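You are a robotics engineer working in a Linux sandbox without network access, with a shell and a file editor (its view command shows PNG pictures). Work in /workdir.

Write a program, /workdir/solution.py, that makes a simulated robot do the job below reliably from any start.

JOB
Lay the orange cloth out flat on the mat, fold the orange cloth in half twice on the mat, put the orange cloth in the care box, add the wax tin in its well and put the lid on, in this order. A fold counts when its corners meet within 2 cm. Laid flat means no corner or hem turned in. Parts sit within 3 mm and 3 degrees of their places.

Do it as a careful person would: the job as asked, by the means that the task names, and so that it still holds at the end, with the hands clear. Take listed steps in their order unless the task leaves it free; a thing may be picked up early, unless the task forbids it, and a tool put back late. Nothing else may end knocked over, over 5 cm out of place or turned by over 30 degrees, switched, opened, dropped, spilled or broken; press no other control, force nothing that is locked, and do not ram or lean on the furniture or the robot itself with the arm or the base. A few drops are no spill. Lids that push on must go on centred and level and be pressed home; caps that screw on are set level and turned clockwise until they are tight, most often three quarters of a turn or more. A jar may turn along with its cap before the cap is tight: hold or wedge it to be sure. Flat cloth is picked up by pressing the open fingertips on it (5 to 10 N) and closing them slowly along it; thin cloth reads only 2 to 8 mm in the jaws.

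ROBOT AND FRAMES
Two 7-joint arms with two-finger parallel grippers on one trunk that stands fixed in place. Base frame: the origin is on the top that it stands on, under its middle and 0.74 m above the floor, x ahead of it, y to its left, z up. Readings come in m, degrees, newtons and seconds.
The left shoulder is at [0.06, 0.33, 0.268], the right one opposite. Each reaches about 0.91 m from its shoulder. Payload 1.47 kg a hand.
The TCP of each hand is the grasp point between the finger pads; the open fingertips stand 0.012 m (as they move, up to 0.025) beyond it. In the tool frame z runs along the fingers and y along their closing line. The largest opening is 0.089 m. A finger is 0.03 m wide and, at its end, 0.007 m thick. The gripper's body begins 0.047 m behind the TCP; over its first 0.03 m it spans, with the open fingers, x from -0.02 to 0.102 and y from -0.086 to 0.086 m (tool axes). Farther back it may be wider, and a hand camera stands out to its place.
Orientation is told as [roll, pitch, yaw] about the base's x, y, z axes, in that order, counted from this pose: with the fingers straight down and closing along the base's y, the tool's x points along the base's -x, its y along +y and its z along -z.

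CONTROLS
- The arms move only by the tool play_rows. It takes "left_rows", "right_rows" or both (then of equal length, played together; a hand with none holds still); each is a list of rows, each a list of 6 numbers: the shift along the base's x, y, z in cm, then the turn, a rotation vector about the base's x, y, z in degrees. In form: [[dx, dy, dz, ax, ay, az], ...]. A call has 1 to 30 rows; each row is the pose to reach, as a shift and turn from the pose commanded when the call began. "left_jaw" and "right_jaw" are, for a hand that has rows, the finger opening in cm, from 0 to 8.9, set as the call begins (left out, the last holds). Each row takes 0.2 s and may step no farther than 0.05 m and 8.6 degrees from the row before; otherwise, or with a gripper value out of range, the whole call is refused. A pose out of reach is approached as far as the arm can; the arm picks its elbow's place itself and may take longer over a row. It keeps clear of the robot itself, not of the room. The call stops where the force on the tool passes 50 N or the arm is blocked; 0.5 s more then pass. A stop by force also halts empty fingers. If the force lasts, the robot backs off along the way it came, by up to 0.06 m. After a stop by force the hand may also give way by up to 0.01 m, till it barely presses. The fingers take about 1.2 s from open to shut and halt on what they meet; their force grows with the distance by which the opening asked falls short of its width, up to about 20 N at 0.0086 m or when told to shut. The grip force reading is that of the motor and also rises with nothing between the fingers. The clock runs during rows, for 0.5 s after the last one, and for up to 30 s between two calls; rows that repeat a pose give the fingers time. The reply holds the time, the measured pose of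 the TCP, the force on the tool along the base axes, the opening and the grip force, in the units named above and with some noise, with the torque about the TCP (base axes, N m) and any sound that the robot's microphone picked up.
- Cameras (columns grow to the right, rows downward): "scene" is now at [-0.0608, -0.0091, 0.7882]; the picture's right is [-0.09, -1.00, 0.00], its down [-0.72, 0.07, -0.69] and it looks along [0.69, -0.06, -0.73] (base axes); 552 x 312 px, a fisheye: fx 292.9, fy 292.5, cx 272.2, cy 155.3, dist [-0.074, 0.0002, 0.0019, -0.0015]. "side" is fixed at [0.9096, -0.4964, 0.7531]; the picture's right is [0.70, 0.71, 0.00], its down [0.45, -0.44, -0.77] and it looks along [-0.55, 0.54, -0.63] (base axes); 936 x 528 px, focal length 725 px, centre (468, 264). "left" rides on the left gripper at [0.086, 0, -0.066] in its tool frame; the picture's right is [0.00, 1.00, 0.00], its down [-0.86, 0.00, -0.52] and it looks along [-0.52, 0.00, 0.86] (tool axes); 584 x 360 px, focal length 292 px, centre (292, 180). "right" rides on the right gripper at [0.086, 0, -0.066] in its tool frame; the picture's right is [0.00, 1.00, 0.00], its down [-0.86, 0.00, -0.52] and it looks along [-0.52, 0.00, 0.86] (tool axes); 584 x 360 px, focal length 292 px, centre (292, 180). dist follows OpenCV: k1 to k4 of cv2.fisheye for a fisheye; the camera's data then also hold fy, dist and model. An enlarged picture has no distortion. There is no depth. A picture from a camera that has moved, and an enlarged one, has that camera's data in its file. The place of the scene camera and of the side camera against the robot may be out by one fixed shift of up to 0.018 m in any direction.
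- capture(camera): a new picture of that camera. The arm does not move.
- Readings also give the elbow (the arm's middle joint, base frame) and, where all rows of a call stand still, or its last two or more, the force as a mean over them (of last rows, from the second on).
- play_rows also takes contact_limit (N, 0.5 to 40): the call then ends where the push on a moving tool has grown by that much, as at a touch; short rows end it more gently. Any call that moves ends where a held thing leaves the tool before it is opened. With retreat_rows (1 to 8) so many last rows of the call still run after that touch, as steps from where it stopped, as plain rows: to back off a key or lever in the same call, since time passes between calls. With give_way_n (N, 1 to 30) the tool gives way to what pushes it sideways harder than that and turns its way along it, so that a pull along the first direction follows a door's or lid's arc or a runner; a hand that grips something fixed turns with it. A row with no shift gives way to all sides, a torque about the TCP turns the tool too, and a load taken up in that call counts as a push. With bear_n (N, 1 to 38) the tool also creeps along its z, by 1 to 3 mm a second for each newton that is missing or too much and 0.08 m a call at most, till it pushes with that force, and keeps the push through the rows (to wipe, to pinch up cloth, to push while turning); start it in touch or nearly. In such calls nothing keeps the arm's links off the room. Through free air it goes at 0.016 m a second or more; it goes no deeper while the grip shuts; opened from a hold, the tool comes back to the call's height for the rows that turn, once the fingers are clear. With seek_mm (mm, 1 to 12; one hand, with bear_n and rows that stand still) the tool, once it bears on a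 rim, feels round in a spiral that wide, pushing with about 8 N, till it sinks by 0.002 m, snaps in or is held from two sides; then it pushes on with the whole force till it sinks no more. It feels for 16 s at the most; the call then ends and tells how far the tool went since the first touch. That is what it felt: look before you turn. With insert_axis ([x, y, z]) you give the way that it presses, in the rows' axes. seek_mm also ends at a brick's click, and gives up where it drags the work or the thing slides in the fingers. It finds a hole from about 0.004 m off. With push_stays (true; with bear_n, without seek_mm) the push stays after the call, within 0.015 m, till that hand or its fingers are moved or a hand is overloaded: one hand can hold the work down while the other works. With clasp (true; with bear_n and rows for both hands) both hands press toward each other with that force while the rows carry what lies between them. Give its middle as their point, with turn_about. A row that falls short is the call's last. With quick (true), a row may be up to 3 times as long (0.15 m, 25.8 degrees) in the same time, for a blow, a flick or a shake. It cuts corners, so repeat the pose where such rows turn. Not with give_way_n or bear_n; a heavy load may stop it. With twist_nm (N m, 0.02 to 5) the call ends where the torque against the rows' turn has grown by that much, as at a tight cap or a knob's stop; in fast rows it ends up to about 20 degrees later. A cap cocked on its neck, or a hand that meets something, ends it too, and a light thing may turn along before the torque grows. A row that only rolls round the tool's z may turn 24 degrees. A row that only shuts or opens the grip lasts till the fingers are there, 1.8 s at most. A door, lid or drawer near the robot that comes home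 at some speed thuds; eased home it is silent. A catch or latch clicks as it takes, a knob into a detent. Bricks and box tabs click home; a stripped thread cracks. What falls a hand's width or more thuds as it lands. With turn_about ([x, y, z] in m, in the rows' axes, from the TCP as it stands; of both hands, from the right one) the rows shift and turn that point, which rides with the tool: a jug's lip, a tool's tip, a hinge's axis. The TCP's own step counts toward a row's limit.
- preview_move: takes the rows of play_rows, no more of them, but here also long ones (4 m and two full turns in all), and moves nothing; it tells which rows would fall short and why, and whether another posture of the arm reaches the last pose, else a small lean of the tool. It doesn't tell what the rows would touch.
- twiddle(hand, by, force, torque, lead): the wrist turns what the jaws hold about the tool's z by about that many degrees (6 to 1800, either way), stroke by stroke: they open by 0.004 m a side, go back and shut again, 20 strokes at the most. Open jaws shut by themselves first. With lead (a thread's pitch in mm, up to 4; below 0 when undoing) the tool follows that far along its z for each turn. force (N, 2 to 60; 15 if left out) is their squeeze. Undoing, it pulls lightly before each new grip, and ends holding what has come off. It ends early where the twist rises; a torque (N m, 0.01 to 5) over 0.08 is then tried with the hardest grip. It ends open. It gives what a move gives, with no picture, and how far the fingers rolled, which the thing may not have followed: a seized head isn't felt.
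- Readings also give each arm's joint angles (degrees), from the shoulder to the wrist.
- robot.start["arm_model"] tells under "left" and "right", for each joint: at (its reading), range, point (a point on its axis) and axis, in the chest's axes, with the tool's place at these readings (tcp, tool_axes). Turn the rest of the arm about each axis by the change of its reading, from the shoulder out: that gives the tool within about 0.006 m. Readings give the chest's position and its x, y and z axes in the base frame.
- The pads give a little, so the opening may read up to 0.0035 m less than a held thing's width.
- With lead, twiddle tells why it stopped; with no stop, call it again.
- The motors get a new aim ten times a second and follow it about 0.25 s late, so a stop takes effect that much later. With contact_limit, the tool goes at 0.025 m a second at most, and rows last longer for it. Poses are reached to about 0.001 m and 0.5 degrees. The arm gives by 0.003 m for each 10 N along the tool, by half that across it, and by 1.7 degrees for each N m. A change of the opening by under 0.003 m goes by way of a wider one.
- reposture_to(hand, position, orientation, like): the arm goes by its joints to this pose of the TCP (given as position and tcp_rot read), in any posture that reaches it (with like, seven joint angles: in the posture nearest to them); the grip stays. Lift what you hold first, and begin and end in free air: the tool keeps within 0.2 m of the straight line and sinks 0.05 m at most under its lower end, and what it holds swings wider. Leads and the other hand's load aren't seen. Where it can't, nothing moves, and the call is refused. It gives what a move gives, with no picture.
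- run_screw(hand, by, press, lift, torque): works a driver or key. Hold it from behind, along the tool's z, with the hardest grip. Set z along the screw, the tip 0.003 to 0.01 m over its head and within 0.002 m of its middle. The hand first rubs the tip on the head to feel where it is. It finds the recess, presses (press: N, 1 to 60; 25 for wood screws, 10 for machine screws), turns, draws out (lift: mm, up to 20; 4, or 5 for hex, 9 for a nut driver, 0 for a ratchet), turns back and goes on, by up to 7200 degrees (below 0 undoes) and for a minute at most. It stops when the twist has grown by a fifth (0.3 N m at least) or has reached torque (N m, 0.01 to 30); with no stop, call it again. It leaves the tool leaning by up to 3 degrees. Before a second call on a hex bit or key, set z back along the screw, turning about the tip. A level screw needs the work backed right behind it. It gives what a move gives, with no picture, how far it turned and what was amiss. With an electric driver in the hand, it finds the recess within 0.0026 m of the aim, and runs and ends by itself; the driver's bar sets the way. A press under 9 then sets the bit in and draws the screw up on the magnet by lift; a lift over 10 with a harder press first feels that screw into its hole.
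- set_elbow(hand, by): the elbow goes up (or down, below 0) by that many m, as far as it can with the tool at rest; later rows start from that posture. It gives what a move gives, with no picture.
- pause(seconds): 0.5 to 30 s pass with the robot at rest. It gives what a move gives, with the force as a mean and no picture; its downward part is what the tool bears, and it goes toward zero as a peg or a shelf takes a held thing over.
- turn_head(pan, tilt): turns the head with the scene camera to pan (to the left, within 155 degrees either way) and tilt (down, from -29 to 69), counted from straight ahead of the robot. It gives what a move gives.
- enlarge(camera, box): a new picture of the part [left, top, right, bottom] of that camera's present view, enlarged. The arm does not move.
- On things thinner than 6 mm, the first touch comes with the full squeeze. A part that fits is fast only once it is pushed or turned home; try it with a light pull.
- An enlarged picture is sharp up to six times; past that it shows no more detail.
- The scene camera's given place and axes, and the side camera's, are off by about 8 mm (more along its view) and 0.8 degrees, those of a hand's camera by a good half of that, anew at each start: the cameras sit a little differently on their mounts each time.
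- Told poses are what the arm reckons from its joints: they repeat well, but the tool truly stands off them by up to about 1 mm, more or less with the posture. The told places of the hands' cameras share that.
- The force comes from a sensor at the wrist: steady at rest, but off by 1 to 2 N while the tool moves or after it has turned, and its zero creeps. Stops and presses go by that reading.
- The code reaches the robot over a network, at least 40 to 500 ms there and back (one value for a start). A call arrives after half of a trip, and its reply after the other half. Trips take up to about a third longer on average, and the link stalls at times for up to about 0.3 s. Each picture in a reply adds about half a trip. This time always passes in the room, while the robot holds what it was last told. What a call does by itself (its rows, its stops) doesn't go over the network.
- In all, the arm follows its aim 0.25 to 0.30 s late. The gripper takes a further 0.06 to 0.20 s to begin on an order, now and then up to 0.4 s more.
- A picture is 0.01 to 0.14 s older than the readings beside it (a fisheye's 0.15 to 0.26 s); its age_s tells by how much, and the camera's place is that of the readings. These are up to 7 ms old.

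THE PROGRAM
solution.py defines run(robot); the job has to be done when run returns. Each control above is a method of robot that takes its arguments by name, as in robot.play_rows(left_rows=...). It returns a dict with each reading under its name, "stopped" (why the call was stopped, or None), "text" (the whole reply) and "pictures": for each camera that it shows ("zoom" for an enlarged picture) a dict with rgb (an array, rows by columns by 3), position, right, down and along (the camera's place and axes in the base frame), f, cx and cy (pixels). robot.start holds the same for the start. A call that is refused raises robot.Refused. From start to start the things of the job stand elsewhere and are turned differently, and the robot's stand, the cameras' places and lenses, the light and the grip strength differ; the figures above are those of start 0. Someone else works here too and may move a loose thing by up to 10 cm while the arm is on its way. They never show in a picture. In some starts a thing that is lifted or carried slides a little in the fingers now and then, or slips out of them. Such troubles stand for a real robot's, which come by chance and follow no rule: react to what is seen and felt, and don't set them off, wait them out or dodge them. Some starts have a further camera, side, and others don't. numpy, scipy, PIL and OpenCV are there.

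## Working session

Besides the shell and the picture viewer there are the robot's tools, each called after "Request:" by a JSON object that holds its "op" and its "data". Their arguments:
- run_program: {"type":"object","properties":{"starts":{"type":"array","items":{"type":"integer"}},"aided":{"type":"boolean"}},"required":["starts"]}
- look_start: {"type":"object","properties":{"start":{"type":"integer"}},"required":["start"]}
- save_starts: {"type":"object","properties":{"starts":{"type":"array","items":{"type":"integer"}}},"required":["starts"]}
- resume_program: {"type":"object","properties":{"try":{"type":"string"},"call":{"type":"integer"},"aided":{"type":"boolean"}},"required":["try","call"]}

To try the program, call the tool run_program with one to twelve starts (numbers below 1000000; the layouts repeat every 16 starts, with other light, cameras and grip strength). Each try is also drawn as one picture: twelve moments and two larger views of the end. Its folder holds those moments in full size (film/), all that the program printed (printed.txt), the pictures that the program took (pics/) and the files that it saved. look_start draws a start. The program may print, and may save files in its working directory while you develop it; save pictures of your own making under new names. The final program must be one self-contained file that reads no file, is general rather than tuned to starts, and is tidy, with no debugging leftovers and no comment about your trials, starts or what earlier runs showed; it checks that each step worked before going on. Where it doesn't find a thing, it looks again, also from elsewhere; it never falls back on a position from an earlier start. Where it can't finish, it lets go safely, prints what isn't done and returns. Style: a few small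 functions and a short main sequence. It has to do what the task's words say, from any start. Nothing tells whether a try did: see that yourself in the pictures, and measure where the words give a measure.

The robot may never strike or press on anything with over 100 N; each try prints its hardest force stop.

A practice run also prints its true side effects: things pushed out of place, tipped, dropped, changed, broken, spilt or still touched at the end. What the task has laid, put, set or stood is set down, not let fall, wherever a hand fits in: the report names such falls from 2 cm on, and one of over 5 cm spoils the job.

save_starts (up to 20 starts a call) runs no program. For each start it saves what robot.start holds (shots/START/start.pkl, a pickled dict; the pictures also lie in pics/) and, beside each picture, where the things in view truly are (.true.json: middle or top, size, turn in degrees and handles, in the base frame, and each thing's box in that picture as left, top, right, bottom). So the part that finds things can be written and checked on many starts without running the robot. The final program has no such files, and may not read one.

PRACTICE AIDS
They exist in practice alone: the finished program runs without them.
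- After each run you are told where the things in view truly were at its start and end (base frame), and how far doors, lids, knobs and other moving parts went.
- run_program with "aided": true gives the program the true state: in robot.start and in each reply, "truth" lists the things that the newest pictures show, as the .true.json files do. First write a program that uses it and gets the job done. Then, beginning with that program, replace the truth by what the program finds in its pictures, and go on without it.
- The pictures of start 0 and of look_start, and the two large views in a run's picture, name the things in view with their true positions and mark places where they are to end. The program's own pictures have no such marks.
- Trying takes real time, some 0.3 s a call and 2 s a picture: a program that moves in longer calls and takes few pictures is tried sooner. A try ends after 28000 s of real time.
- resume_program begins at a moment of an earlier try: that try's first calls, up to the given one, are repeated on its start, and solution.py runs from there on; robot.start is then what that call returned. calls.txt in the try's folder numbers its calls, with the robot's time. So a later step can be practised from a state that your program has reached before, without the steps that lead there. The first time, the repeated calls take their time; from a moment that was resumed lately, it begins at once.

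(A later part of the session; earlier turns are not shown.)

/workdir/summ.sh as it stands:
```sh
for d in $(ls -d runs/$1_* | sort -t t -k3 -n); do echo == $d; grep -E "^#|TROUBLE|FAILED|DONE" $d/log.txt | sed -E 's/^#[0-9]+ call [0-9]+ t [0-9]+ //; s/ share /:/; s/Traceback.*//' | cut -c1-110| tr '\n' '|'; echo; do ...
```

Request:
{"op": "run_program", "data": {"starts": [48,49,50,51,52,53,56,57,58,59,60,62], "aided": true}}

```text
start 48: the program ran to its end; ended at 527 s after 304 calls; force stops 0; side effects: none; picture: runs/065_start48/film.png
truly, at the start (base frame, m): orange cloth middle [0.223, -0.203, 0.02], its own corners [[0.155, -0.285, 0.001], [0.232, -0.215, 0.001], [0.22, -0.117, 0.001], [0.168, -0.154, 0.034]], 22% lying open; mat top [0.403, 0.064, 0.003], turned 45.0 degrees; care box top [0.681, 0.245, 0.005], turned 45.0 degrees; wax tin middle [0.056, -0.077, 0.016], turned 25.0 degrees; box lid middle [0.394, 0.484, 0.02], turned -58.0 degrees; oil flask middle [0.57, 0.312, 0.018], turned 45.0 degrees; care box middle [0.66, 0.266, 0.028], turned 45.0 degrees
truly, at the end (base frame, m): orange cloth middle [0.681, 0.239, 0.009], its own corners [[0.779, 0.247, 0.007], [0.772, 0.237, 0.027], [0.782, 0.231, 0.01], [0.78, 0.239, 0.011]], 26% lying open; mat top [0.403, 0.064, 0.003], turned 45.0 degrees; care box top [0.681, 0.245, 0.005], turned 45.0 degrees; wax tin middle [0.012, -0.091, 0.016], turned 16.0 degrees; box lid middle [0.394, 0.484, 0.02], turned -58.0 degrees; oil flask middle [0.57, 0.312, 0.018], turned 45.0 degrees

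start 49: the program ran to its end; ended at 758 s after 393 calls; force stops 0; side effects: none; picture: runs/065_start49/film.png
truly, at the start (base frame, m): orange cloth middle [0.193, -0.182, 0.018], its own corners [[0.171, -0.296, 0.004], [0.229, -0.208, 0.002], [0.15, -0.085, 0.001], [0.113, -0.187, 0.023]], 25% lying open; mat top [0.403, 0.064, 0.003], turned 45.0 degrees; care box top [0.681, 0.245, 0.005], turned 45.0 degrees; wax tin middle [0.107, -0.023, 0.016], turned 157.0 degrees; box lid middle [0.485, 0.556, 0.02], turned -18.0 degrees; oil flask middle [0.57, 0.312, 0.018], turned 45.0 degrees
truly, at the end (base frame, m): orange cloth middle [0.682, 0.237, 0.01], its own corners [[0.781, 0.226, 0.009], [0.779, 0.234, 0.009], [0.782, 0.241, 0.006], [0.777, 0.233, 0.015]], 26% lying open; mat top [0.403, 0.064, 0.003], turned 45.0 degrees; care box top [0.683, 0.245, 0.005], turned 45.0 degrees; wax tin middle [0.643, 0.381, 0.021], turned 124.0 degrees; box lid middle [0.662, 0.265, 0.07], turned 45.0 degrees; oil flask middle [0.571, 0.311, 0.018], turned 44.0 degrees

start 50: the program ran to its end; ended at 553 s after 276 calls; force stops 0; side effects: none; picture: runs/065_start50/film.png
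truly, at the start (base frame, m): orange cloth middle [0.18, -0.14, 0.021], its own corners [[0.123, -0.242, 0.001], [0.181, -0.156, 0.001], [0.136, -0.042, 0.001], [0.274, -0.172, 0.001]], 27% lying open; mat top [0.403, 0.064, 0.003], turned 45.0 degrees; care box top [0.681, 0.245, 0.005], turned 45.0 degrees; wax tin middle [0.237, 0.33, 0.016], turned 64.0 degrees; box lid middle [0.488, 0.581, 0.02], turned 144.0 degrees; oil flask middle [0.57, 0.312, 0.018], turned 45.0 degrees; care box middle [0.66, 0.266, 0.028], turned 45.0 degrees
truly, at the end (base frame, m): orange cloth middle [0.686, 0.24, 0.01], its own corners [[0.787, 0.238, 0.009], [0.782, 0.247, 0.017], [0.78, 0.236, 0.015], [0.782, 0.253, 0.006]], 26% lying open; mat top [0.403, 0.064, 0.003], turned 45.0 degrees; care box top [0.681, 0.245, 0.005], turned 45.0 degrees; wax tin middle [0.64, 0.382, 0.021], turned 21.0 degrees; box lid middle [0.661, 0.265, 0.07], turned 45.0 degrees; oil flask middle [0.569, 0.311, 0.018], turned 45.0 degrees

start 51: the program ran to its end; ended at 549 s after 292 calls; force stops 0; side effects: none; picture: runs/065_start51/film.png
truly, at the start (base frame, m): orange cloth middle [0.226, -0.206, 0.02], its own corners [[0.228, -0.321, 0.001], [0.264, -0.239, 0.001], [0.175, -0.099, 0.001], [0.162, -0.204, 0.034]], 23% lying open; mat top [0.403, 0.064, 0.003], turned 45.0 degrees; care box top [0.681, 0.245, 0.005], turned 45.0 degrees; wax tin middle [0.102, -0.055, 0.016], turned -109.0 degrees; box lid middle [0.399, 0.476, 0.02], turned 73.0 degrees; oil flask middle [0.57, 0.312, 0.018], turned 45.0 degrees; care box middle [0.66, 0.266, 0.028], turned 45.0 degrees
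truly, at the end (base frame, m): orange cloth middle [0.675, 0.238, 0.009], its own corners [[0.774, 0.237, 0.011], [0.773, 0.24, 0.006], [0.775, 0.249, 0.006], [0.766, 0.247, 0.016]], 27% lying open; mat top [0.403, 0.064, 0.003], turned 45.0 degrees; care box top [0.678, 0.241, 0.005], turned 47.0 degrees; wax tin middle [0.632, 0.376, 0.021], turned -142.0 degrees; box lid middle [0.657, 0.261, 0.07], turned 47.0 degrees; oil flask middle [0.562, 0.303, 0.018], turned 46.0 degrees

start 52: the program ran to its end; ended at 1574 s after 710 calls; force stops 5, the hardest at 61 N; side effects: none; picture: runs/065_start52/film.png
truly, at the start (base frame, m): orange cloth middle [0.379, -0.179, 0.02], its own corners [[0.411, -0.291, 0.001], [0.414, -0.195, 0.004], [0.278, -0.149, 0.001], [0.458, -0.134, 0.001]], 28% lying open; mat top [0.29, 0.18, 0.003], turned 90.0 degrees; care box top [0.359, 0.505, 0.005], turned 90.0 degrees; wax tin middle [0.108, -0.1, 0.016], turned 55.0 degrees; box lid middle [-0.012, 0.545, 0.02], turned 16.0 degrees; care box middle [0.329, 0.505, 0.028], turned 90.0 degrees; oil flask middle [0.233, 0.474, 0.018], turned 90.0 degrees
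truly, at the end (base frame, m): orange cloth middle [0.443, 0.114, 0.016], its own corners [[0.377, 0.209, 0.011], [0.431, 0.21, 0.004], [0.456, -0.013, 0.035], [0.458, -0.048, 0.02]], 29% lying open; mat top [0.29, 0.18, 0.003], turned 90.0 degrees; care box top [0.364, 0.504, 0.005], turned 90.0 degrees; wax tin middle [0.24, 0.573, 0.021], turned 87.0 degrees; box lid middle [0.334, 0.504, 0.07], turned 90.0 degrees; care box middle [0.335, 0.504, 0.028], turned 90.0 degrees; oil flask middle [0.238, 0.47, 0.018], turned 90.0 degrees

start 53: the program ran to its end; ended at 624 s after 348 calls; force stops 0; side effects: none; picture: runs/065_start53/film.png
truly, at the start (base frame, m): orange cloth middle [0.236, -0.235, 0.024], its own corners [[0.205, -0.338, 0.001], [0.241, -0.246, 0.006], [0.192, -0.133, 0.001], [0.259, -0.289, 0.027]], 19% lying open; mat top [0.403, 0.064, 0.003], turned 45.0 degrees; care box top [0.681, 0.245, 0.005], turned 45.0 degrees; wax tin middle [0.091, -0.183, 0.016], turned 107.0 degrees; box lid middle [0.493, 0.57, 0.02], turned -161.0 degrees; oil flask middle [0.57, 0.312, 0.018], turned 45.0 degrees; care box middle [0.66, 0.266, 0.028], turned 45.0 degrees
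truly, at the end (base frame, m): orange cloth middle [0.678, 0.241, 0.009], its own corners [[0.774, 0.252, 0.008], [0.775, 0.244, 0.007], [0.78, 0.238, 0.01], [0.774, 0.245, 0.017]], 27% lying open; mat top [0.403, 0.064, 0.003], turned 45.0 degrees; care box top [0.681, 0.245, 0.005], turned 45.0 degrees; wax tin middle [0.639, 0.381, 0.021], turned 63.0 degrees; box lid middle [0.66, 0.265, 0.07], turned 45.0 degrees; oil flask middle [0.57, 0.311, 0.018], turned 45.0 degrees

start 56: the program ran to its end; ended at 458 s after 254 calls; force stops 0; side effects: none; picture: runs/065_start56/film.png
truly, at the start (base frame, m): orange cloth middle [0.259, -0.222, 0.023], its own corners [[0.194, -0.311, 0.001], [0.282, -0.239, 0.002], [0.234, -0.137, 0.001], [0.287, -0.286, 0.032]], 20% lying open; mat top [0.403, 0.064, 0.003], turned 45.0 degrees; care box top [0.681, 0.245, 0.005], turned 45.0 degrees; wax tin middle [0.297, 0.349, 0.016], turned 73.0 degrees; box lid middle [0.469, 0.557, 0.02], turned -18.0 degrees; oil flask middle [0.57, 0.312, 0.018], turned 45.0 degrees; care box middle [0.66, 0.266, 0.028], turned 45.0 degrees
truly, at the end (base frame, m): orange cloth middle [0.678, 0.242, 0.009], its own corners [[0.773, 0.257, 0.006], [0.772, 0.259, 0.011], [0.777, 0.252, 0.01], [0.776, 0.253, 0.007]], 27% lying open; mat top [0.403, 0.064, 0.003], turned 45.0 degrees; care box top [0.679, 0.242, 0.005], turned 46.0 degrees; wax tin middle [0.634, 0.379, 0.021], turned 26.0 degrees; box lid middle [0.658, 0.261, 0.07], turned 46.0 degrees; oil flask middle [0.565, 0.305, 0.018], turned 46.0 degrees

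start 57: the program ran to its end; ended at 1565 s after 768 calls; force stops 3, the hardest at 50 N; side effects: none; picture: runs/065_start57/film.png
truly, at the start (base frame, m): orange cloth middle [0.372, -0.189, 0.017], its own corners [[0.357, -0.3, 0.001], [0.364, -0.204, 0.001], [0.281, -0.125, 0.001], [0.492, -0.16, 0.001]], 33% lying open; mat top [0.29, 0.18, 0.003], turned 90.0 degrees; care box top [0.359, 0.505, 0.005], turned 90.0 degrees; wax tin middle [0.153, -0.107, 0.016], turned -87.0 degrees; box lid middle [0.009, 0.589, 0.02], turned 49.0 degrees; care box middle [0.329, 0.505, 0.028], turned 90.0 degrees; oil flask middle [0.233, 0.474, 0.018], turned 90.0 degrees
truly, at the end (base frame, m): orange cloth middle [0.35, 0.115, 0.006], its own corners [[0.445, -0.031, 0.001], [0.441, 0.254, 0.004], [0.212, 0.259, 0.004], [0.21, -0.027, 0.008]], 86% lying open; mat top [0.29, 0.18, 0.003], turned 90.0 degrees; care box top [0.358, 0.5, 0.005], turned 92.0 degrees; wax tin middle [0.23, 0.565, 0.021], turned -40.0 degrees; box lid middle [0.328, 0.499, 0.07], turned 92.0 degrees; care box middle [0.328, 0.5, 0.028], turned 92.0 degrees; oil flask middle [0.234, 0.463, 0.018], turned 91.0 degrees

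start 58: the program ran to its end; ended at 1234 s after 514 calls; force stops 4, the hardest at 57 N; side effects: none; picture: runs/065_start58/film.png
truly, at the start (base frame, m): orange cloth middle [0.314, -0.096, 0.02], its own corners [[0.33, -0.219, 0.001], [0.349, -0.124, 0.001], [0.231, -0.045, 0.001], [0.348, -0.014, 0.004]], 23% lying open; mat top [0.29, 0.18, 0.003], turned 90.0 degrees; care box top [0.359, 0.505, 0.005], turned 90.0 degrees; wax tin middle [0.139, -0.157, 0.016], turned -67.0 degrees; box lid middle [0.009, 0.579, 0.02], turned -139.0 degrees; care box middle [0.329, 0.505, 0.028], turned 90.0 degrees; oil flask middle [0.233, 0.474, 0.018], turned 90.0 degrees
truly, at the end (base frame, m): orange cloth middle [0.365, 0.515, 0.01], its own corners [[0.432, 0.584, 0.018], [0.435, 0.578, 0.018], [0.441, 0.582, 0.01], [0.432, 0.588, 0.009]], 27% lying open; mat top [0.29, 0.18, 0.003], turned 90.0 degrees; care box top [0.359, 0.505, 0.005], turned 90.0 degrees; wax tin middle [0.233, 0.574, 0.021], turned -21.0 degrees; box lid middle [0.33, 0.505, 0.07], turned 90.0 degrees; care box middle [0.329, 0.505, 0.028], turned 90.0 degrees; oil flask middle [0.233, 0.474, 0.018], turned 90.0 degrees

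start 59: the program ran to its end; ended at 1685 s after 679 calls; force stops 7, the hardest at 63 N; side effects: none; picture: runs/065_start59/film.png
truly, at the start (base frame, m): orange cloth middle [0.333, -0.186, 0.026], its own corners [[0.374, -0.289, 0.002], [0.373, -0.183, 0.004], [0.231, -0.134, 0.001], [0.391, -0.199, 0.042]], 17% lying open; mat top [0.29, 0.18, 0.003], turned 90.0 degrees; care box top [0.359, 0.505, 0.005], turned 90.0 degrees; wax tin middle [0.112, -0.176, 0.016], turned -125.0 degrees; box lid middle [0.016, 0.607, 0.02], turned -122.0 degrees; care box middle [0.329, 0.505, 0.028], turned 90.0 degrees; oil flask middle [0.233, 0.474, 0.018], turned 90.0 degrees
truly, at the end (base frame, m): orange cloth middle [0.431, 0.113, 0.016], its own corners [[0.48, 0.251, 0.021], [0.437, 0.011, 0.014], [0.303, 0.083, 0.004], [0.444, 0.227, 0.01]], 37% lying open; mat top [0.29, 0.18, 0.003], turned 90.0 degrees; care box top [0.359, 0.505, 0.005], turned 90.0 degrees; wax tin middle [0.235, 0.574, 0.021], turned -79.0 degrees; box lid middle [0.33, 0.506, 0.07], turned 90.0 degrees; care box middle [0.329, 0.505, 0.028], turned 90.0 degrees; oil flask middle [0.232, 0.474, 0.018], turned 90.0 degrees

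start 60: the program ran to its end; ended at 1426 s after 671 calls; force stops 4, the hardest at 50 N; side effects: none; picture: runs/065_start60/film.png
truly, at the start (base frame, m): orange cloth middle [0.386, -0.185, 0.018], its own corners [[0.383, -0.314, 0.006], [0.408, -0.206, 0.001], [0.292, -0.121, 0.001], [0.496, -0.148, 0.001]], 31% lying open; mat top [0.29, 0.13, 0.003], turned 90.0 degrees; care box top [0.359, 0.455, 0.005], turned 90.0 degrees; wax tin middle [0.119, -0.134, 0.016], turned 64.0 degrees; box lid middle [-0.007, 0.561, 0.02], turned 158.0 degrees; care box middle [0.329, 0.455, 0.028], turned 90.0 degrees; oil flask middle [0.233, 0.424, 0.018], turned 90.0 degrees
truly, at the end (base frame, m): orange cloth middle [0.314, 0.103, 0.005], its own corners [[0.173, 0.254, 0.012], [0.468, 0.242, 0.007], [0.459, -0.047, 0.004], [0.164, -0.038, 0.004]], 100% lying open; mat top [0.29, 0.13, 0.003], turned 90.0 degrees; care box top [0.359, 0.455, 0.005], turned 90.0 degrees; wax tin middle [0.232, 0.521, 0.021], turned 105.0 degrees; box lid middle [0.329, 0.455, 0.07], turned 90.0 degrees; care box middle [0.329, 0.455, 0.028], turned 90.0 degrees; oil flask middle [0.233, 0.42, 0.018], turned 90.0 degrees

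start 62: the program ran to its end; ended at 629 s after 334 calls; force stops 0; side effects: none; picture: runs/065_start62/film.png
truly, at the start (base frame, m): orange cloth middle [0.228, -0.239, 0.025], its own corners [[0.222, -0.348, 0.001], [0.234, -0.231, 0.001], [0.178, -0.154, 0.001], [0.219, -0.282, 0.091]], 20% lying open; mat top [0.403, 0.064, 0.003], turned 45.0 degrees; care box top [0.681, 0.245, 0.005], turned 45.0 degrees; wax tin middle [0.135, -0.011, 0.016], turned -37.0 degrees; box lid middle [0.485, 0.55, 0.02], turned -80.0 degrees; oil flask middle [0.57, 0.312, 0.018], turned 45.0 degrees; care box middle [0.66, 0.266, 0.028], turned 45.0 degrees
truly, at the end (base frame, m): orange cloth middle [0.682, 0.237, 0.009], its own corners [[0.78, 0.243, 0.006], [0.782, 0.231, 0.009], [0.782, 0.229, 0.013], [0.776, 0.242, 0.016]], 26% lying open; mat top [0.403, 0.064, 0.003], turned 45.0 degrees; care box top [0.681, 0.245, 0.005], turned 45.0 degrees; wax tin middle [0.643, 0.382, 0.021], turned -58.0 degrees; box lid middle [0.661, 0.266, 0.07], turned 45.0 degrees; oil flask middle [0.568, 0.31, 0.018], turned 45.0 degrees
```

```bash
cd /workdir; ./summ.sh 065
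```

```text
== runs/065_start48
trail:0.200|diagonal 0.9:0.356|side 1.0:0.426|hem 0.1:0.806|draw:0.709|FLAT:1.022|FOLDED:0.523|PACKED:0.250|DONE stow_cloth 372.5|TROUBLE put_tin 396.9 the wax tin was not caught|TROUBLE put_tin 450.5 the right hand did not get to its place |TROUBLE put_tin 454.9 the right hand did not get to its place |TROUBLE put_tin 458.9 the right hand did not get to its place |TROUBLE put_tin 462.9 the right hand did not get to its place |TROUBLE put_tin 466.9 the right hand did not get to its place |TROUBLE put_tin 470.9 the right hand did not get to its place |TROUBLE put_tin 475.1 the right hand did not get to its place |FAILED put_tin ^^^^^|    try: persist(rig, *step); log('DONE', step[1].__name__, rig.state['clock']) #D|TROUBLE put_lid 482.2 the right hand did not get to its place |TROUBLE put_lid 486.3 the right hand did not get to its place |TROUBLE put_lid 490.2 the right hand did not get to its place |TROUBLE put_lid 494.2 the right hand did not get to its place |TROUBLE put_lid 498.3 the right hand did not get to its place |TROUBLE put_lid 502.3 the right hand did not get to its place |TROUBLE put_lid 506.2 the right hand did not get to its place |TROUBLE put_lid 510.3 the right hand did not get to its place |TROUBLE put_lid 514.3 the right hand did not get to its place |TROUBLE put_lid 518.3 the right hand did not get to its place |FAILED put_lid  lid)|    try: persist(rig, *step); log('DONE', step[1].__name__, rig.state['clock']) #D|
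== runs/065_start49
trail:0.223|trail:0.217|diagonal 0.5:0.322|side 0.8:0.450|trail:0.443|diagonal 0.7:0.321|side 1.0:0.427|hem 0.2:0.757|draw:0.716|FLAT:1.016|FOLDED:0.517|PACKED:0.248|DONE stow_cloth 513.7|TROUBLE put_tin 570.9 the wax tin was not caught|DONE put_tin 620.1|TROUBLE put_lid 688.2 the lid did not go on|DONE put_lid 750.8|
== runs/065_start50
trail:0.242|diagonal 1.1:0.328|side 1.2:0.403|hem 0.8:0.697|draw:0.709|hem 0.2:1.015|draw:0.736|FLAT:1.016|FOLDED:0.519|PACKED:0.245|DONE stow_cloth 457.2|DONE put_tin 497.5|DONE put_lid 546.4|
== runs/065_start51
trail:0.201|diagonal 1.3:0.341|trail:0.414|diagonal 1.0:0.413|side 2.6:0.464|hem 0.4:0.838|draw:0.680|FLAT:1.006|FOLDED:0.518|PACKED:0.245|DONE stow_cloth 428.4|DONE put_tin 500.7|DONE put_lid 542.2|
== runs/065_start52
trail:0.272|diagonal 1.5:0.335|trail:0.373|diagonal 0.3:0.425|side 0.8:0.485|hem 0.6:0.872|draw:0.641|side 0.3:0.960|hem 0.5:0.884|draw:0.653|FLAT:1.020|FOLDED:0.520|TROUBLE stow_cloth 530.8 the cloth does not lie folded twice|trail:0.317|trail:0.194|diagonal 1.6:0.398|side 1.3:0.478|hem 1.2:0.871|draw:0.733|FLAT:1.027|FOLDED:0.521|TROUBLE stow_cloth 881.7 the cloth does not lie folded twice|trail:0.298|trail:0.274|diagonal 1.0:0.379|side 1.3:0.517|hem 1.5:0.785|hem 0.3:0.615|draw:0.706|FLAT:0.995|FOLDED:0.521|TROUBLE stow_cloth 1278.3 a fold did not come out neatly|trail:0.286|diagonal 1.4:0.365|side 2.3:0.241|side 2.3:0.279|TROUBLE stow_cloth 1424.2 the cloth did not come to lie flat|FAILED stow_cloth |    try: persist(rig, *step); log('DONE', step[1].__name__, rig.state['clock']) #D|DONE put_tin 1508.2|DONE put_lid 1569.1|
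== runs/065_start53
trail:0.173|diagonal 1.4:0.294|side 1.2:0.549|hem 0.5:0.721|draw:0.681|FLAT:1.008|FOLDED:0.511|PACKED:0.246|DONE stow_cloth 363.9|TROUBLE put_tin 388.1 the wax tin did not stay in the hand|TROUBLE put_tin 450.3 the wax tin was not caught|DONE put_tin 496.5|TROUBLE put_lid 561.7 the lid did not go on|DONE put_lid 617.4|
== runs/065_start56
trail:0.184|diagonal 0.7:0.417|side 1.3:0.538|hem 0.0:0.826|draw:0.734|FLAT:1.017|FOLDED:0.522|PACKED:0.252|DONE stow_cloth 368.8|DONE put_tin 404.8|DONE put_lid 450.8|
== runs/065_start57
trail:0.308|diagonal 0.5:0.301|side 1.5:0.436|hem 0.6:0.830|draw:0.721|FLAT:1.003|FOLDED:0.517|TROUBLE stow_cloth 395.6 the care box was not found|out:0.259|diagonal 1.0:0.469|side 0.8:0.478|draw:0.652|side 0.6:0.531|hem 0.3:0.763|hem 0.6:0.650|draw:0.739|side 0.1:0.972|hem 0.2:0.862|draw:0.725|FLAT:1.005|FOLDED:0.517|TROUBLE stow_cloth 882.9 the cloth does not lie folded twice|side 2.3:0.305|trail:0.448|side 1.8:0.500|trail:0.487|diagonal 0.9:0.500|side 1.1:0.417|trail:0.417|diagonal -0.0:0.421|side 1.8:0.425|hem 0.4:0.771|draw:0.657|side 0.1:0.948|TROUBLE stow_cloth 1318.1 the cloth did not come to lie flat|FAILED stow_cloth |    try: persist(rig, *step); log('DONE', step[1].__name__, rig.state['clock']) #D|DONE put_tin 1419.5|TROUBLE put_lid 1479.9 the care box was not found|DONE put_lid 1560.0|
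== runs/065_start58
trail:0.204|diagonal 1.4:0.356|side 2.5:0.424|trail:0.591|diagonal 0.6:0.328|side 1.7:0.388|hem 0.7:0.736|hem 0.7:0.687|draw:0.708|FLAT:1.018|FOLDED:0.517|TROUBLE stow_cloth 574.6 the cloth does not lie folded twice|side 2.1:0.311|side 2.4:0.358|trail:0.394|trail:0.325|diagonal 0.6:0.287|side 2.3:0.498|hem 0.5:0.871|draw:0.671|FLAT:1.008|FOLDED:0.514|PACKED:0.241|DONE stow_cloth 1074.1|DONE put_tin 1171.9|DONE put_lid 1228.1|
== runs/065_start59
trail:0.136|diagonal 0.6:0.358|side 1.6:0.420|side 2.0:0.597|trail:0.626|diagonal 0.4:0.505|side 1.1:0.465|trail:0.696|side 1.8:0.329|side 1.6:0.413|hem 1.9:0.651|side 2.4:0.491|hem 0.4:0.793|hem 0.9:0.672|draw:0.701|side 0.1:0.977|hem 0.2:0.873|draw:0.721|FLAT:1.009|FOLDED:0.517|TROUBLE stow_cloth 936.9 a fold did not come out neatly|side 2.5:0.286|trail:0.305|trail:0.302|diagonal 1.1:0.324|side 1.7:0.438|hem 1.5:0.648|draw:0.675|FLAT:1.002|FOLDED:0.515|TROUBLE stow_cloth 1379.6 the cloth does not lie folded twice|side 2.3:0.328|side 2.1:0.351|side 2.2:0.317|TROUBLE stow_cloth 1519.9 the cloth did not come to lie flat|FAILED stow_cloth |    try: persist(rig, *step); log('DONE', step[1].__name__, rig.state['clock']) #D|DONE put_tin 1624.6|DONE put_lid 1678.0|
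== runs/065_start60
trail:0.378|trail:0.309|diagonal 1.3:0.268|trail:0.404|diagonal 0.6:0.289|side 1.1:0.460|hem 0.3:0.704|side 1.8:0.538|hem 0.6:0.780|side 0.7:0.576|hem 0.1:0.797|draw:0.729|FLAT:1.001|FOLDED:0.518|TROUBLE stow_cloth 593.4 a fold did not come out neatly|trail:0.266|trail:0.312|diagonal 1.3:0.294|side 1.1:0.294|diagonal 1.7:0.310|side 2.6:0.500|side 2.1:0.509|hem 0.6:0.828|draw:0.688|FLAT:1.002|FOLDED:0.517|TROUBLE stow_cloth 1036.0 a fold did not come out neatly|side 2.1:0.284|trail:0.290|diagonal 0.5:0.479|side 1.1:0.530|hem 1.0:0.825|hem 0.3:0.707|draw:0.710|TROUBLE stow_cloth 1294.5 the cloth did not come to lie flat|FAILED stow_cloth |    try: persist(rig, *step); log('DONE', step[1].__name__, rig.state['clock']) #D|DONE put_tin 1372.9|DONE put_lid 1420.7|
== runs/065_start62
trail:0.181|diagonal 1.5:0.273|side 2.2:0.265|side 1.2:0.283|hem 1.0:0.673|hem 0.4:0.651|draw:0.684|side 0.1:0.997|hem 0.1:0.865|draw:0.728|FLAT:1.012|FOLDED:0.514|PACKED:0.246|DONE stow_cloth 508.2|DONE put_tin 576.4|DONE put_lid 621.6|
```

```bash
cd /workdir; for s in 48 49 50 51 53 56 62 52 57 58 59 60; do echo == $s; grep -E "variant|pinned|arched|scooped \[0|short|excess|TROUBLE stow|STOP" runs/065_start$s/log.txt | grep -v "changed by as much" | cut -c1-125 | awk '/variant/{f=1} f'; done | head -220
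```

```text
== 48
   variant (2.5, 0.005, 1.2)
   pinned [ 0.3677 -0.0639  0.0039] F[-1.9, 0.1, 6.1] o=0.0588 t 296.2 # 126
   arched [ 0.3681 -0.0541  0.0041] F[-1.7, -2.7, 6.2] o=0.0344 t 301.8 # 130
   STOP #132 304.6 stopped in row 3 (left hand): the held thing left the tool; the commanded pose is now the measured one
   short [-0.0019  0.004 ] share 0.253
   excess [-0.0037  0.0007  0.0017  0.0043] [0.0011 0.0017 0.0022 0.0021]
   pinned [0.4194 0.1391 0.0047] F[0.0, 2.2, 5.8] o=0.0585 t 346.0 # 158
   arched [0.4092 0.1388 0.0048] F[2.1, 0.5, 6.7] o=0.0344 t 351.5 # 162
   scooped [0.3905 0.1366 0.0123] F[-4.3, -3.1, 12.6] o=0.0092 t 356.9 # 165
   short [ 0.0091 -0.0043] share 0.250
   excess [-0.0041 -0.0028 -0.0025  0.009 ] [0.0018 0.0011 0.0039 0.0033]
== 49
   variant (2.5, 0.005, 1.2)
   pinned [ 0.3693 -0.061   0.0038] F[-1.8, 1.2, 6.7] o=0.0593 t 445.2 # 187
   arched [ 0.3699 -0.052   0.0043] F[-1.5, -2.5, 7.3] o=0.0331 t 451.0 # 191
   short [-0.0027  0.0048] share 0.250
   excess [-0.0017 -0.0014 -0.0008  0.0034] [0.0004 0.0024 0.0017 0.0015]
   pinned [0.4206 0.1406 0.0045] F[0.2, 2.1, 6.2] o=0.0585 t 490.3 # 218
   arched [0.41  0.14  0.005] F[1.8, 0.3, 6.5] o=0.0331 t 495.5 # 222
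   scooped [0.3941 0.1384 0.0136] F[0.6, -2.8, 9.6] o=0.0090 t 499.3 # 225
   short [0.0094 0.0003] share 0.248
   excess [-0.0062 -0.0038  0.0023  0.0064] [0.0011 0.0018 0.0097 0.001 ]
== 50
   variant (2.5, 0.005, 1.2)
   pinned [ 0.3657 -0.0643  0.004 ] F[-1.5, 1.6, 7.6] o=0.0584 t 363.2 # 150
   arched [ 0.3665 -0.0547  0.0042] F[-1.3, -2.0, 6.0] o=0.0331 t 368.8 # 154
   short [-0.0036  0.0123] share 0.259
   excess [-0.0036  0.0031  0.0068  0.0072] [0.0024 0.001  0.0063 0.0089]
   short [-0.0024  0.0024] share 0.262
   excess [-0.0021  0.0029  0.0054  0.0085] [0.0028 0.0031 0.0077 0.003 ]
   pinned [0.4185 0.1406 0.0049] F[-0.1, 1.9, 7.3] o=0.0588 t 431.2 # 194
   arched [0.4075 0.1405 0.0051] F[0.7, 0.6, 7.8] o=0.0328 t 436.8 # 198
   scooped [0.3896 0.1407 0.0088] F[0.7, 0.5, 2.1] o=0.0075 t 441.8 # 201
   short [0.0074 0.0052] share 0.245
   excess [-0.0041 -0.0038 -0.0022  0.0042] [0.0015 0.0005 0.0055 0.004 ]
== 51
   variant (2.5, 0.005, 1.2)
   pinned [ 0.3706 -0.0645  0.0042] F[-1.6, 1.1, 7.3] o=0.0588 t 357.8 # 154
   arched [ 0.3711 -0.0546  0.0046] F[-0.1, -3.1, 5.8] o=0.0345 t 363.4 # 158
   short [-0.0054  0.0069] share 0.246
   excess [-0.0043 -0.0023 -0.001   0.0022] [0.002  0.0018 0.003  0.0005]
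   pinned [0.4197 0.1385 0.005 ] F[0.0, 2.2, 5.9] o=0.0588 t 404.9 # 187
   arched [0.4095 0.1379 0.0053] F[2.4, 1.0, 5.9] o=0.0351 t 410.1 # 191
   scooped [0.3918 0.1361 0.0127] F[-3.0, -1.8, 12.2] o=0.0087 t 414.4 # 194
   short [ 0.0133 -0.0033] share 0.245
   excess [-0.0065 -0.0035 -0.0017  0.0061] [0.0019 0.0007 0.0077 0.0025]
== 53
   variant (4.0, 0.005, 1.0)
   pinned [ 0.3667 -0.062   0.0043] F[-1.7, -0.4, 5.2] o=0.0588 t 293.3 # 128
   arched [ 0.3678 -0.0506  0.0041] F[-1.4, -1.2, 8.7] o=0.0352 t 299.6 # 132
   short [-0.0016  0.0056] share 0.254
   excess [0.0002 0.0005 0.0011 0.0028] [0.0021 0.002  0.003  0.0052]
   pinned [0.4173 0.1413 0.0049] F[0.3, 0.8, 6.6] o=0.0584 t 338.7 # 159
   arched [0.4075 0.141  0.005 ] F[2.8, 0.4, 6.5] o=0.0348 t 344.5 # 163
   scooped [0.3888 0.1386 0.0124] F[-3.5, -2.7, 11.2] o=0.0092 t 348.9 # 166
   short [ 0.0052 -0.0027] share 0.246
   excess [-0.0042 -0.0041 -0.0037  0.0073] [0.0014 0.0007 0.0041 0.0023]
   STOP #195 388.1 stopped in row 11 (right hand): the held thing left the tool; the commanded pose is now the measured one
== 56
   variant (4.0, 0.005, 1.0)
   pinned [ 0.3667 -0.0659  0.0045] F[-1.6, -1.5, 6.6] o=0.0584 t 277.0 # 125
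   arched [ 0.3672 -0.0567  0.0049] F[-0.4, -5.7, 6.2] o=0.0332 t 283.9 # 129
   short [-0.0034  0.0136] share 0.258
   excess [-0.0019  0.0022  0.0039  0.0053] [0.0049 0.002  0.0024 0.0003]
   short [-0.002   0.0027] share 0.263
   excess [0.0026 0.0033 0.0042 0.0061] [0.0036 0.0031 0.001  0.005 ]
   pinned [0.4195 0.1432 0.0049] F[0.4, 1.1, 6.4] o=0.0584 t 343.8 # 170
   arched [0.4097 0.1425 0.005 ] F[2.9, 0.6, 6.5] o=0.0340 t 350.6 # 174
   scooped [0.3944 0.1415 0.0126] F[2.2, 0.3, 6.2] o=0.0092 t 354.4 # 177
   short [ 0.0067 -0.0038] share 0.252
   excess [-0.0019 -0.0014 -0.0008  0.0065] [0.0008 0.0011 0.0052 0.0035]
== 62
   variant (4.0, 0.005, 1.0)
   pinned [ 0.3654 -0.0634  0.0043] F[-0.7, -0.8, 5.6] o=0.0589 t 441.4 # 198
   arched [ 0.3657 -0.0541  0.0047] F[0.0, -5.0, 5.7] o=0.0355 t 446.8 # 202
   short [-0.0012  0.008 ] share 0.256
   excess [-0.001   0.001   0.0016  0.0049] [0.0024 0.002  0.0011 0.0054]
   pinned [0.4169 0.1399 0.0046] F[0.4, 0.9, 7.3] o=0.0589 t 485.9 # 230
   arched [0.4069 0.1399 0.0048] F[3.2, 0.4, 5.9] o=0.0360 t 490.8 # 234
   scooped [0.3907 0.1388 0.0135] F[-1.0, -0.6, 12.3] o=0.0109 t 495.1 # 237
   short [ 0.0076 -0.0066] share 0.246
   excess [-0.0064 -0.0029 -0.0016  0.0079] [0.0013 0.0004 0.0051 0.0044]
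== 52
   variant (2.5, 0.003, 1.0)
   pinned [0.3765 0.0139 0.0039] F[-1.7, 0.5, 6.3] o=0.0585 t 479.3 # 200
   arched [0.3764 0.0086 0.0041] F[3.8, -31.3, -3.4] o=0.0460 t 499.2 # 204
   STOP #206 501.4 stopped in row 2 (left hand): the force on the tool passed its limit at 61 N (the readings are from after 
   scooped [0.376  0.0261 0.0074] F[0.2, -0.2, -0.1] o=0.0027 t 505.3 # 208
TROUBLE stow_cloth 530.8 the cloth does not lie folded twice
   STOP #276 650.5 stopped in row 1 (left hand): the held thing left the tool; the commanded pose is now the measured one
   STOP #322 769.3 stopped in row 3 (right hand): the held thing left the tool; the commanded pose is now the measured one
   STOP #331 791.0 stopped in row 1 (left hand): the force on the tool passed its limit at 50 N (the readings are from after 
   excess [0.0035 0.0035 0.0046 0.0061] [0.0039 0.0054 0.0017 0.002 ]
   variant (2.5, 0.005, 1.2)
   pinned [0.3746 0.0137 0.0037] F[-1.4, 0.5, 5.9] o=0.0589 t 831.3 # 353
   arched [0.375  0.0092 0.004 ] F[1.0, -28.0, -0.6] o=0.0479 t 852.0 # 357
   STOP #359 854.3 stopped in row 2 (left hand): the force on the tool passed its limit at 61 N (the readings are from after 
   scooped [0.3744 0.0302 0.0091] F[0.1, -0.2, -0.1] o=0.0027 t 857.2 # 361
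TROUBLE stow_cloth 881.7 the cloth does not lie folded twice
   STOP #489 1159.5 stopped in row 3 (left hand): the held thing left the tool; the commanded pose is now the measured one
   excess [0.0005 0.0046 0.0058 0.0074] [0.0048 0.0002 0.0035 0.0049]
   variant (4.0, 0.005, 1.0)
   pinned [0.3753 0.0138 0.0027] F[-1.4, -1.1, 6.2] o=0.0589 t 1228.3 # 521
   arched [0.3759 0.0097 0.0032] F[2.8, -29.6, -0.7] o=0.0490 t 1248.4 # 525
   STOP #527 1250.8 stopped in row 2 (left hand): the force on the tool passed its limit at 56 N (the readings are from after
   scooped [0.3766 0.027  0.008 ] F[0.0, 0.0, 0.1] o=0.0027 t 1253.4 # 529
   short [0.0007 0.0112] share 0.280
   excess [-0.0041 -0.0011  0.0154  0.0274] [0.0016 0.0066 0.0017 0.0018]
TROUBLE stow_cloth 1278.3 a fold did not come out neatly
TROUBLE stow_cloth 1424.2 the cloth did not come to lie flat
== 57
   variant (2.5, 0.003, 1.0)
   pinned [0.3735 0.0152 0.004 ] F[-1.9, 0.4, 5.3] o=0.0593 t 300.9 # 139
   arched [0.3741 0.0235 0.0044] F[-0.9, -3.9, 5.6] o=0.0348 t 307.2 # 143
   scooped [0.3738 0.0416 0.0085] F[-0.4, -0.4, 0.1] o=0.0065 t 310.4 # 146
   short [-0.002   0.0024] share 0.254
   excess [-0.0006 -0.0004  0.0015  0.0045] [0.0022 0.0024 0.0018 0.0027]
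TROUBLE stow_cloth 395.6 the care box was not found
   STOP #266 536.0 stopped in row 3 (right hand): the held thing left the tool; the commanded pose is now the measured one
   STOP #320 672.6 stopped in row 3 (right hand): the held thing left the tool; the commanded pose is now the measured one
   STOP #361 770.9 stopped in row 3 (right hand): the held thing left the tool; the commanded pose is now the measured one
   STOP #370 793.0 stopped in row 1 (left hand): the force on the tool passed its limit at 50 N (the readings are from after 
   excess [0.0018 0.0037 0.0035 0.0063] [0.0029 0.0034 0.0015 0.0022]
   variant (2.5, 0.005, 1.2)
   pinned [0.3736 0.0143 0.0033] F[-1.5, 0.5, 5.8] o=0.0588 t 832.9 # 392
   arched [0.3739 0.0102 0.0039] F[-0.7, -27.4, -0.1] o=0.0497 t 853.4 # 396
   STOP #397 854.8 stopped in row 3 (left hand): the force on the tool passed its limit at 50 N (the readings are from after 
   scooped [0.3752 0.031  0.0103] F[-0.2, -0.2, 3.7] o=0.0029 t 859.3 # 400
TROUBLE stow_cloth 882.9 the cloth does not lie folded twice
   STOP #457 963.9 stopped in row 6 (right hand): the held thing left the tool; the commanded pose is now the measured one
   STOP #593 1280.2 stopped in row 3 (right hand): the held thing left the tool; the commanded pose is now the measured one
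TROUBLE stow_cloth 1318.1 the cloth did not come to lie flat
== 58
   variant (4.0, 0.005, 1.0)
   pinned [0.3725 0.013  0.0025] F[-1.7, 0.0, 6.5] o=0.0589 t 520.5 # 194
   arched [0.3729 0.0091 0.0026] F[-1.6, -25.0, 5.3] o=0.0464 t 537.6 # 198
   STOP #200 540.7 stopped in row 3 (left hand): the force on the tool passed its limit at 57 N (the readings are from after 
   scooped [0.3727 0.0265 0.0073] F[0.3, -0.6, 0.5] o=0.0029 t 545.3 # 202
TROUBLE stow_cloth 574.6 the cloth does not lie folded twice
   STOP #345 913.0 stopped in row 3 (left hand): the held thing left the tool; the commanded pose is now the measured one
   STOP #354 938.5 stopped in row 1 (left hand): the force on the tool passed its limit at 50 N (the readings are from after 
   excess [0.0009 0.003  0.0035 0.0059] [0.0022 0.0041 0.0061 0.0029]
   variant (2.5, 0.003, 1.0)
   pinned [0.3729 0.0138 0.0031] F[-0.3, 0.3, 5.4] o=0.0589 t 986.1 # 375
   arched [0.3737 0.0226 0.0043] F[-0.4, -3.5, 4.5] o=0.0340 t 994.6 # 379
   scooped [0.374  0.0394 0.0085] F[0.0, -0.5, 0.1] o=0.0065 t 999.0 # 382
   short [-0.002  0.008] share 0.255
   excess [-0.0016 -0.0003  0.0034  0.0047] [0.0047 0.0022 0.0012 0.0017]
   pinned [0.4255 0.2127 0.0044] F[-0.4, 0.9, 6.6] o=0.0583 t 1043.5 # 407
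   arched [0.4147 0.212  0.0051] F[0.7, 0.1, 6.5] o=0.0337 t 1051.8 # 411
   scooped [0.3984 0.2115 0.0109] F[1.2, -0.1, 1.1] o=0.0076 t 1056.4 # 414
   short [0.0065 0.0016] share 0.241
   excess [-0.0069 -0.004  -0.0021  0.0027] [0.001  0.0024 0.0045 0.0036]
== 59
   variant (2.5, 0.005, 1.2)
   pinned [0.3755 0.0138 0.0035] F[-1.3, 0.9, 6.1] o=0.0592 t 879.9 # 330
   arched [0.3755 0.0101 0.0035] F[-0.3, -25.1, 0.6] o=0.0491 t 901.5 # 334
   STOP #336 904.4 stopped in row 3 (left hand): the force on the tool passed its limit at 59 N (the readings are from after 
   scooped [0.3776 0.0295 0.0117] F[0.5, -1.4, 5.2] o=0.0036 t 908.8 # 338
   short [-0.0144  0.032 ] share 0.281
   excess [-0.0046  0.0054  0.0099  0.0351] [0.0072 0.0059 0.008  0.0148]
TROUBLE stow_cloth 936.9 a fold did not come out neatly
   STOP #456 1205.6 stopped in row 3 (left hand): the force on the tool passed its limit at 50 N (the readings are from after
   STOP #472 1249.1 stopped in row 3 (left hand): the held thing left the tool; the commanded pose is now the measured one
   STOP #482 1276.3 stopped in row 1 (left hand): the force on the tool passed its limit at 50 N (the readings are from after
   excess [0.0011 0.0027 0.0054 0.0059] [0.0032 0.0003 0.0014 0.0034]
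   variant (4.0, 0.005, 1.0)
   pinned [0.3758 0.0135 0.0028] F[-1.2, 0.2, 4.5] o=0.0583 t 1321.5 # 504
   arched [0.3757 0.0099 0.0031] F[0.8, -25.9, 0.0] o=0.0504 t 1342.3 # 508
   STOP #510 1345.2 stopped in row 2 (left hand): the force on the tool passed its limit at 63 N (the readings are from after
   scooped [0.3758 0.0281 0.0077] F[0.0, -0.3, 0.0] o=0.0023 t 1349.5 # 512
TROUBLE stow_cloth 1379.6 the cloth does not lie folded twice
TROUBLE stow_cloth 1519.9 the cloth did not come to lie flat
== 60
   variant (2.5, 0.003, 1.0)
   pinned [ 0.3727 -0.0351  0.0039] F[-1.5, 0.8, 5.7] o=0.0589 t 558.3 # 241
   arched [ 0.3733 -0.0315  0.0042] F[-2.1, -7.5, 13.8] o=0.0369 t 566.9 # 245
   short [-0.0116  0.0029] share 0.260
   excess [-0.0189  0.0031  0.0047  0.0306] [0.0055 0.0083 0.0009 0.0167]
TROUBLE stow_cloth 593.4 a fold did not come out neatly
   STOP #392 898.7 stopped in row 1 (left hand): the force on the tool passed its limit at 50 N (the readings are from after 
   STOP #408 932.3 stopped in row 3 (left hand): the held thing left the tool; the commanded pose is now the measured one
   STOP #418 953.9 stopped in row 1 (left hand): the force on the tool passed its limit at 50 N (the readings are from after 
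   excess [0.0016 0.0032 0.0053 0.0054] [0.0087 0.0002 0.0036 0.0036]
   variant (2.5, 0.005, 1.2)
   pinned [ 0.3741 -0.0359  0.0035] F[-1.2, 0.8, 6.3] o=0.0583 t 992.8 # 439
   arched [ 0.3747 -0.0414  0.0043] F[1.9, -27.7, 1.9] o=0.0443 t 1008.2 # 443
   short [-0.0087  0.005 ] share 0.290
   excess [0.0005 0.0017 0.0047 0.0475] [0.0074 0.0019 0.0031 0.0004]
TROUBLE stow_cloth 1036.0 a fold did not come out neatly
   STOP #576 1293.2 stopped in row 3 (left hand): the held thing left the tool; the commanded pose is now the measured one
TROUBLE stow_cloth 1294.5 the cloth did not come to lie flat
```

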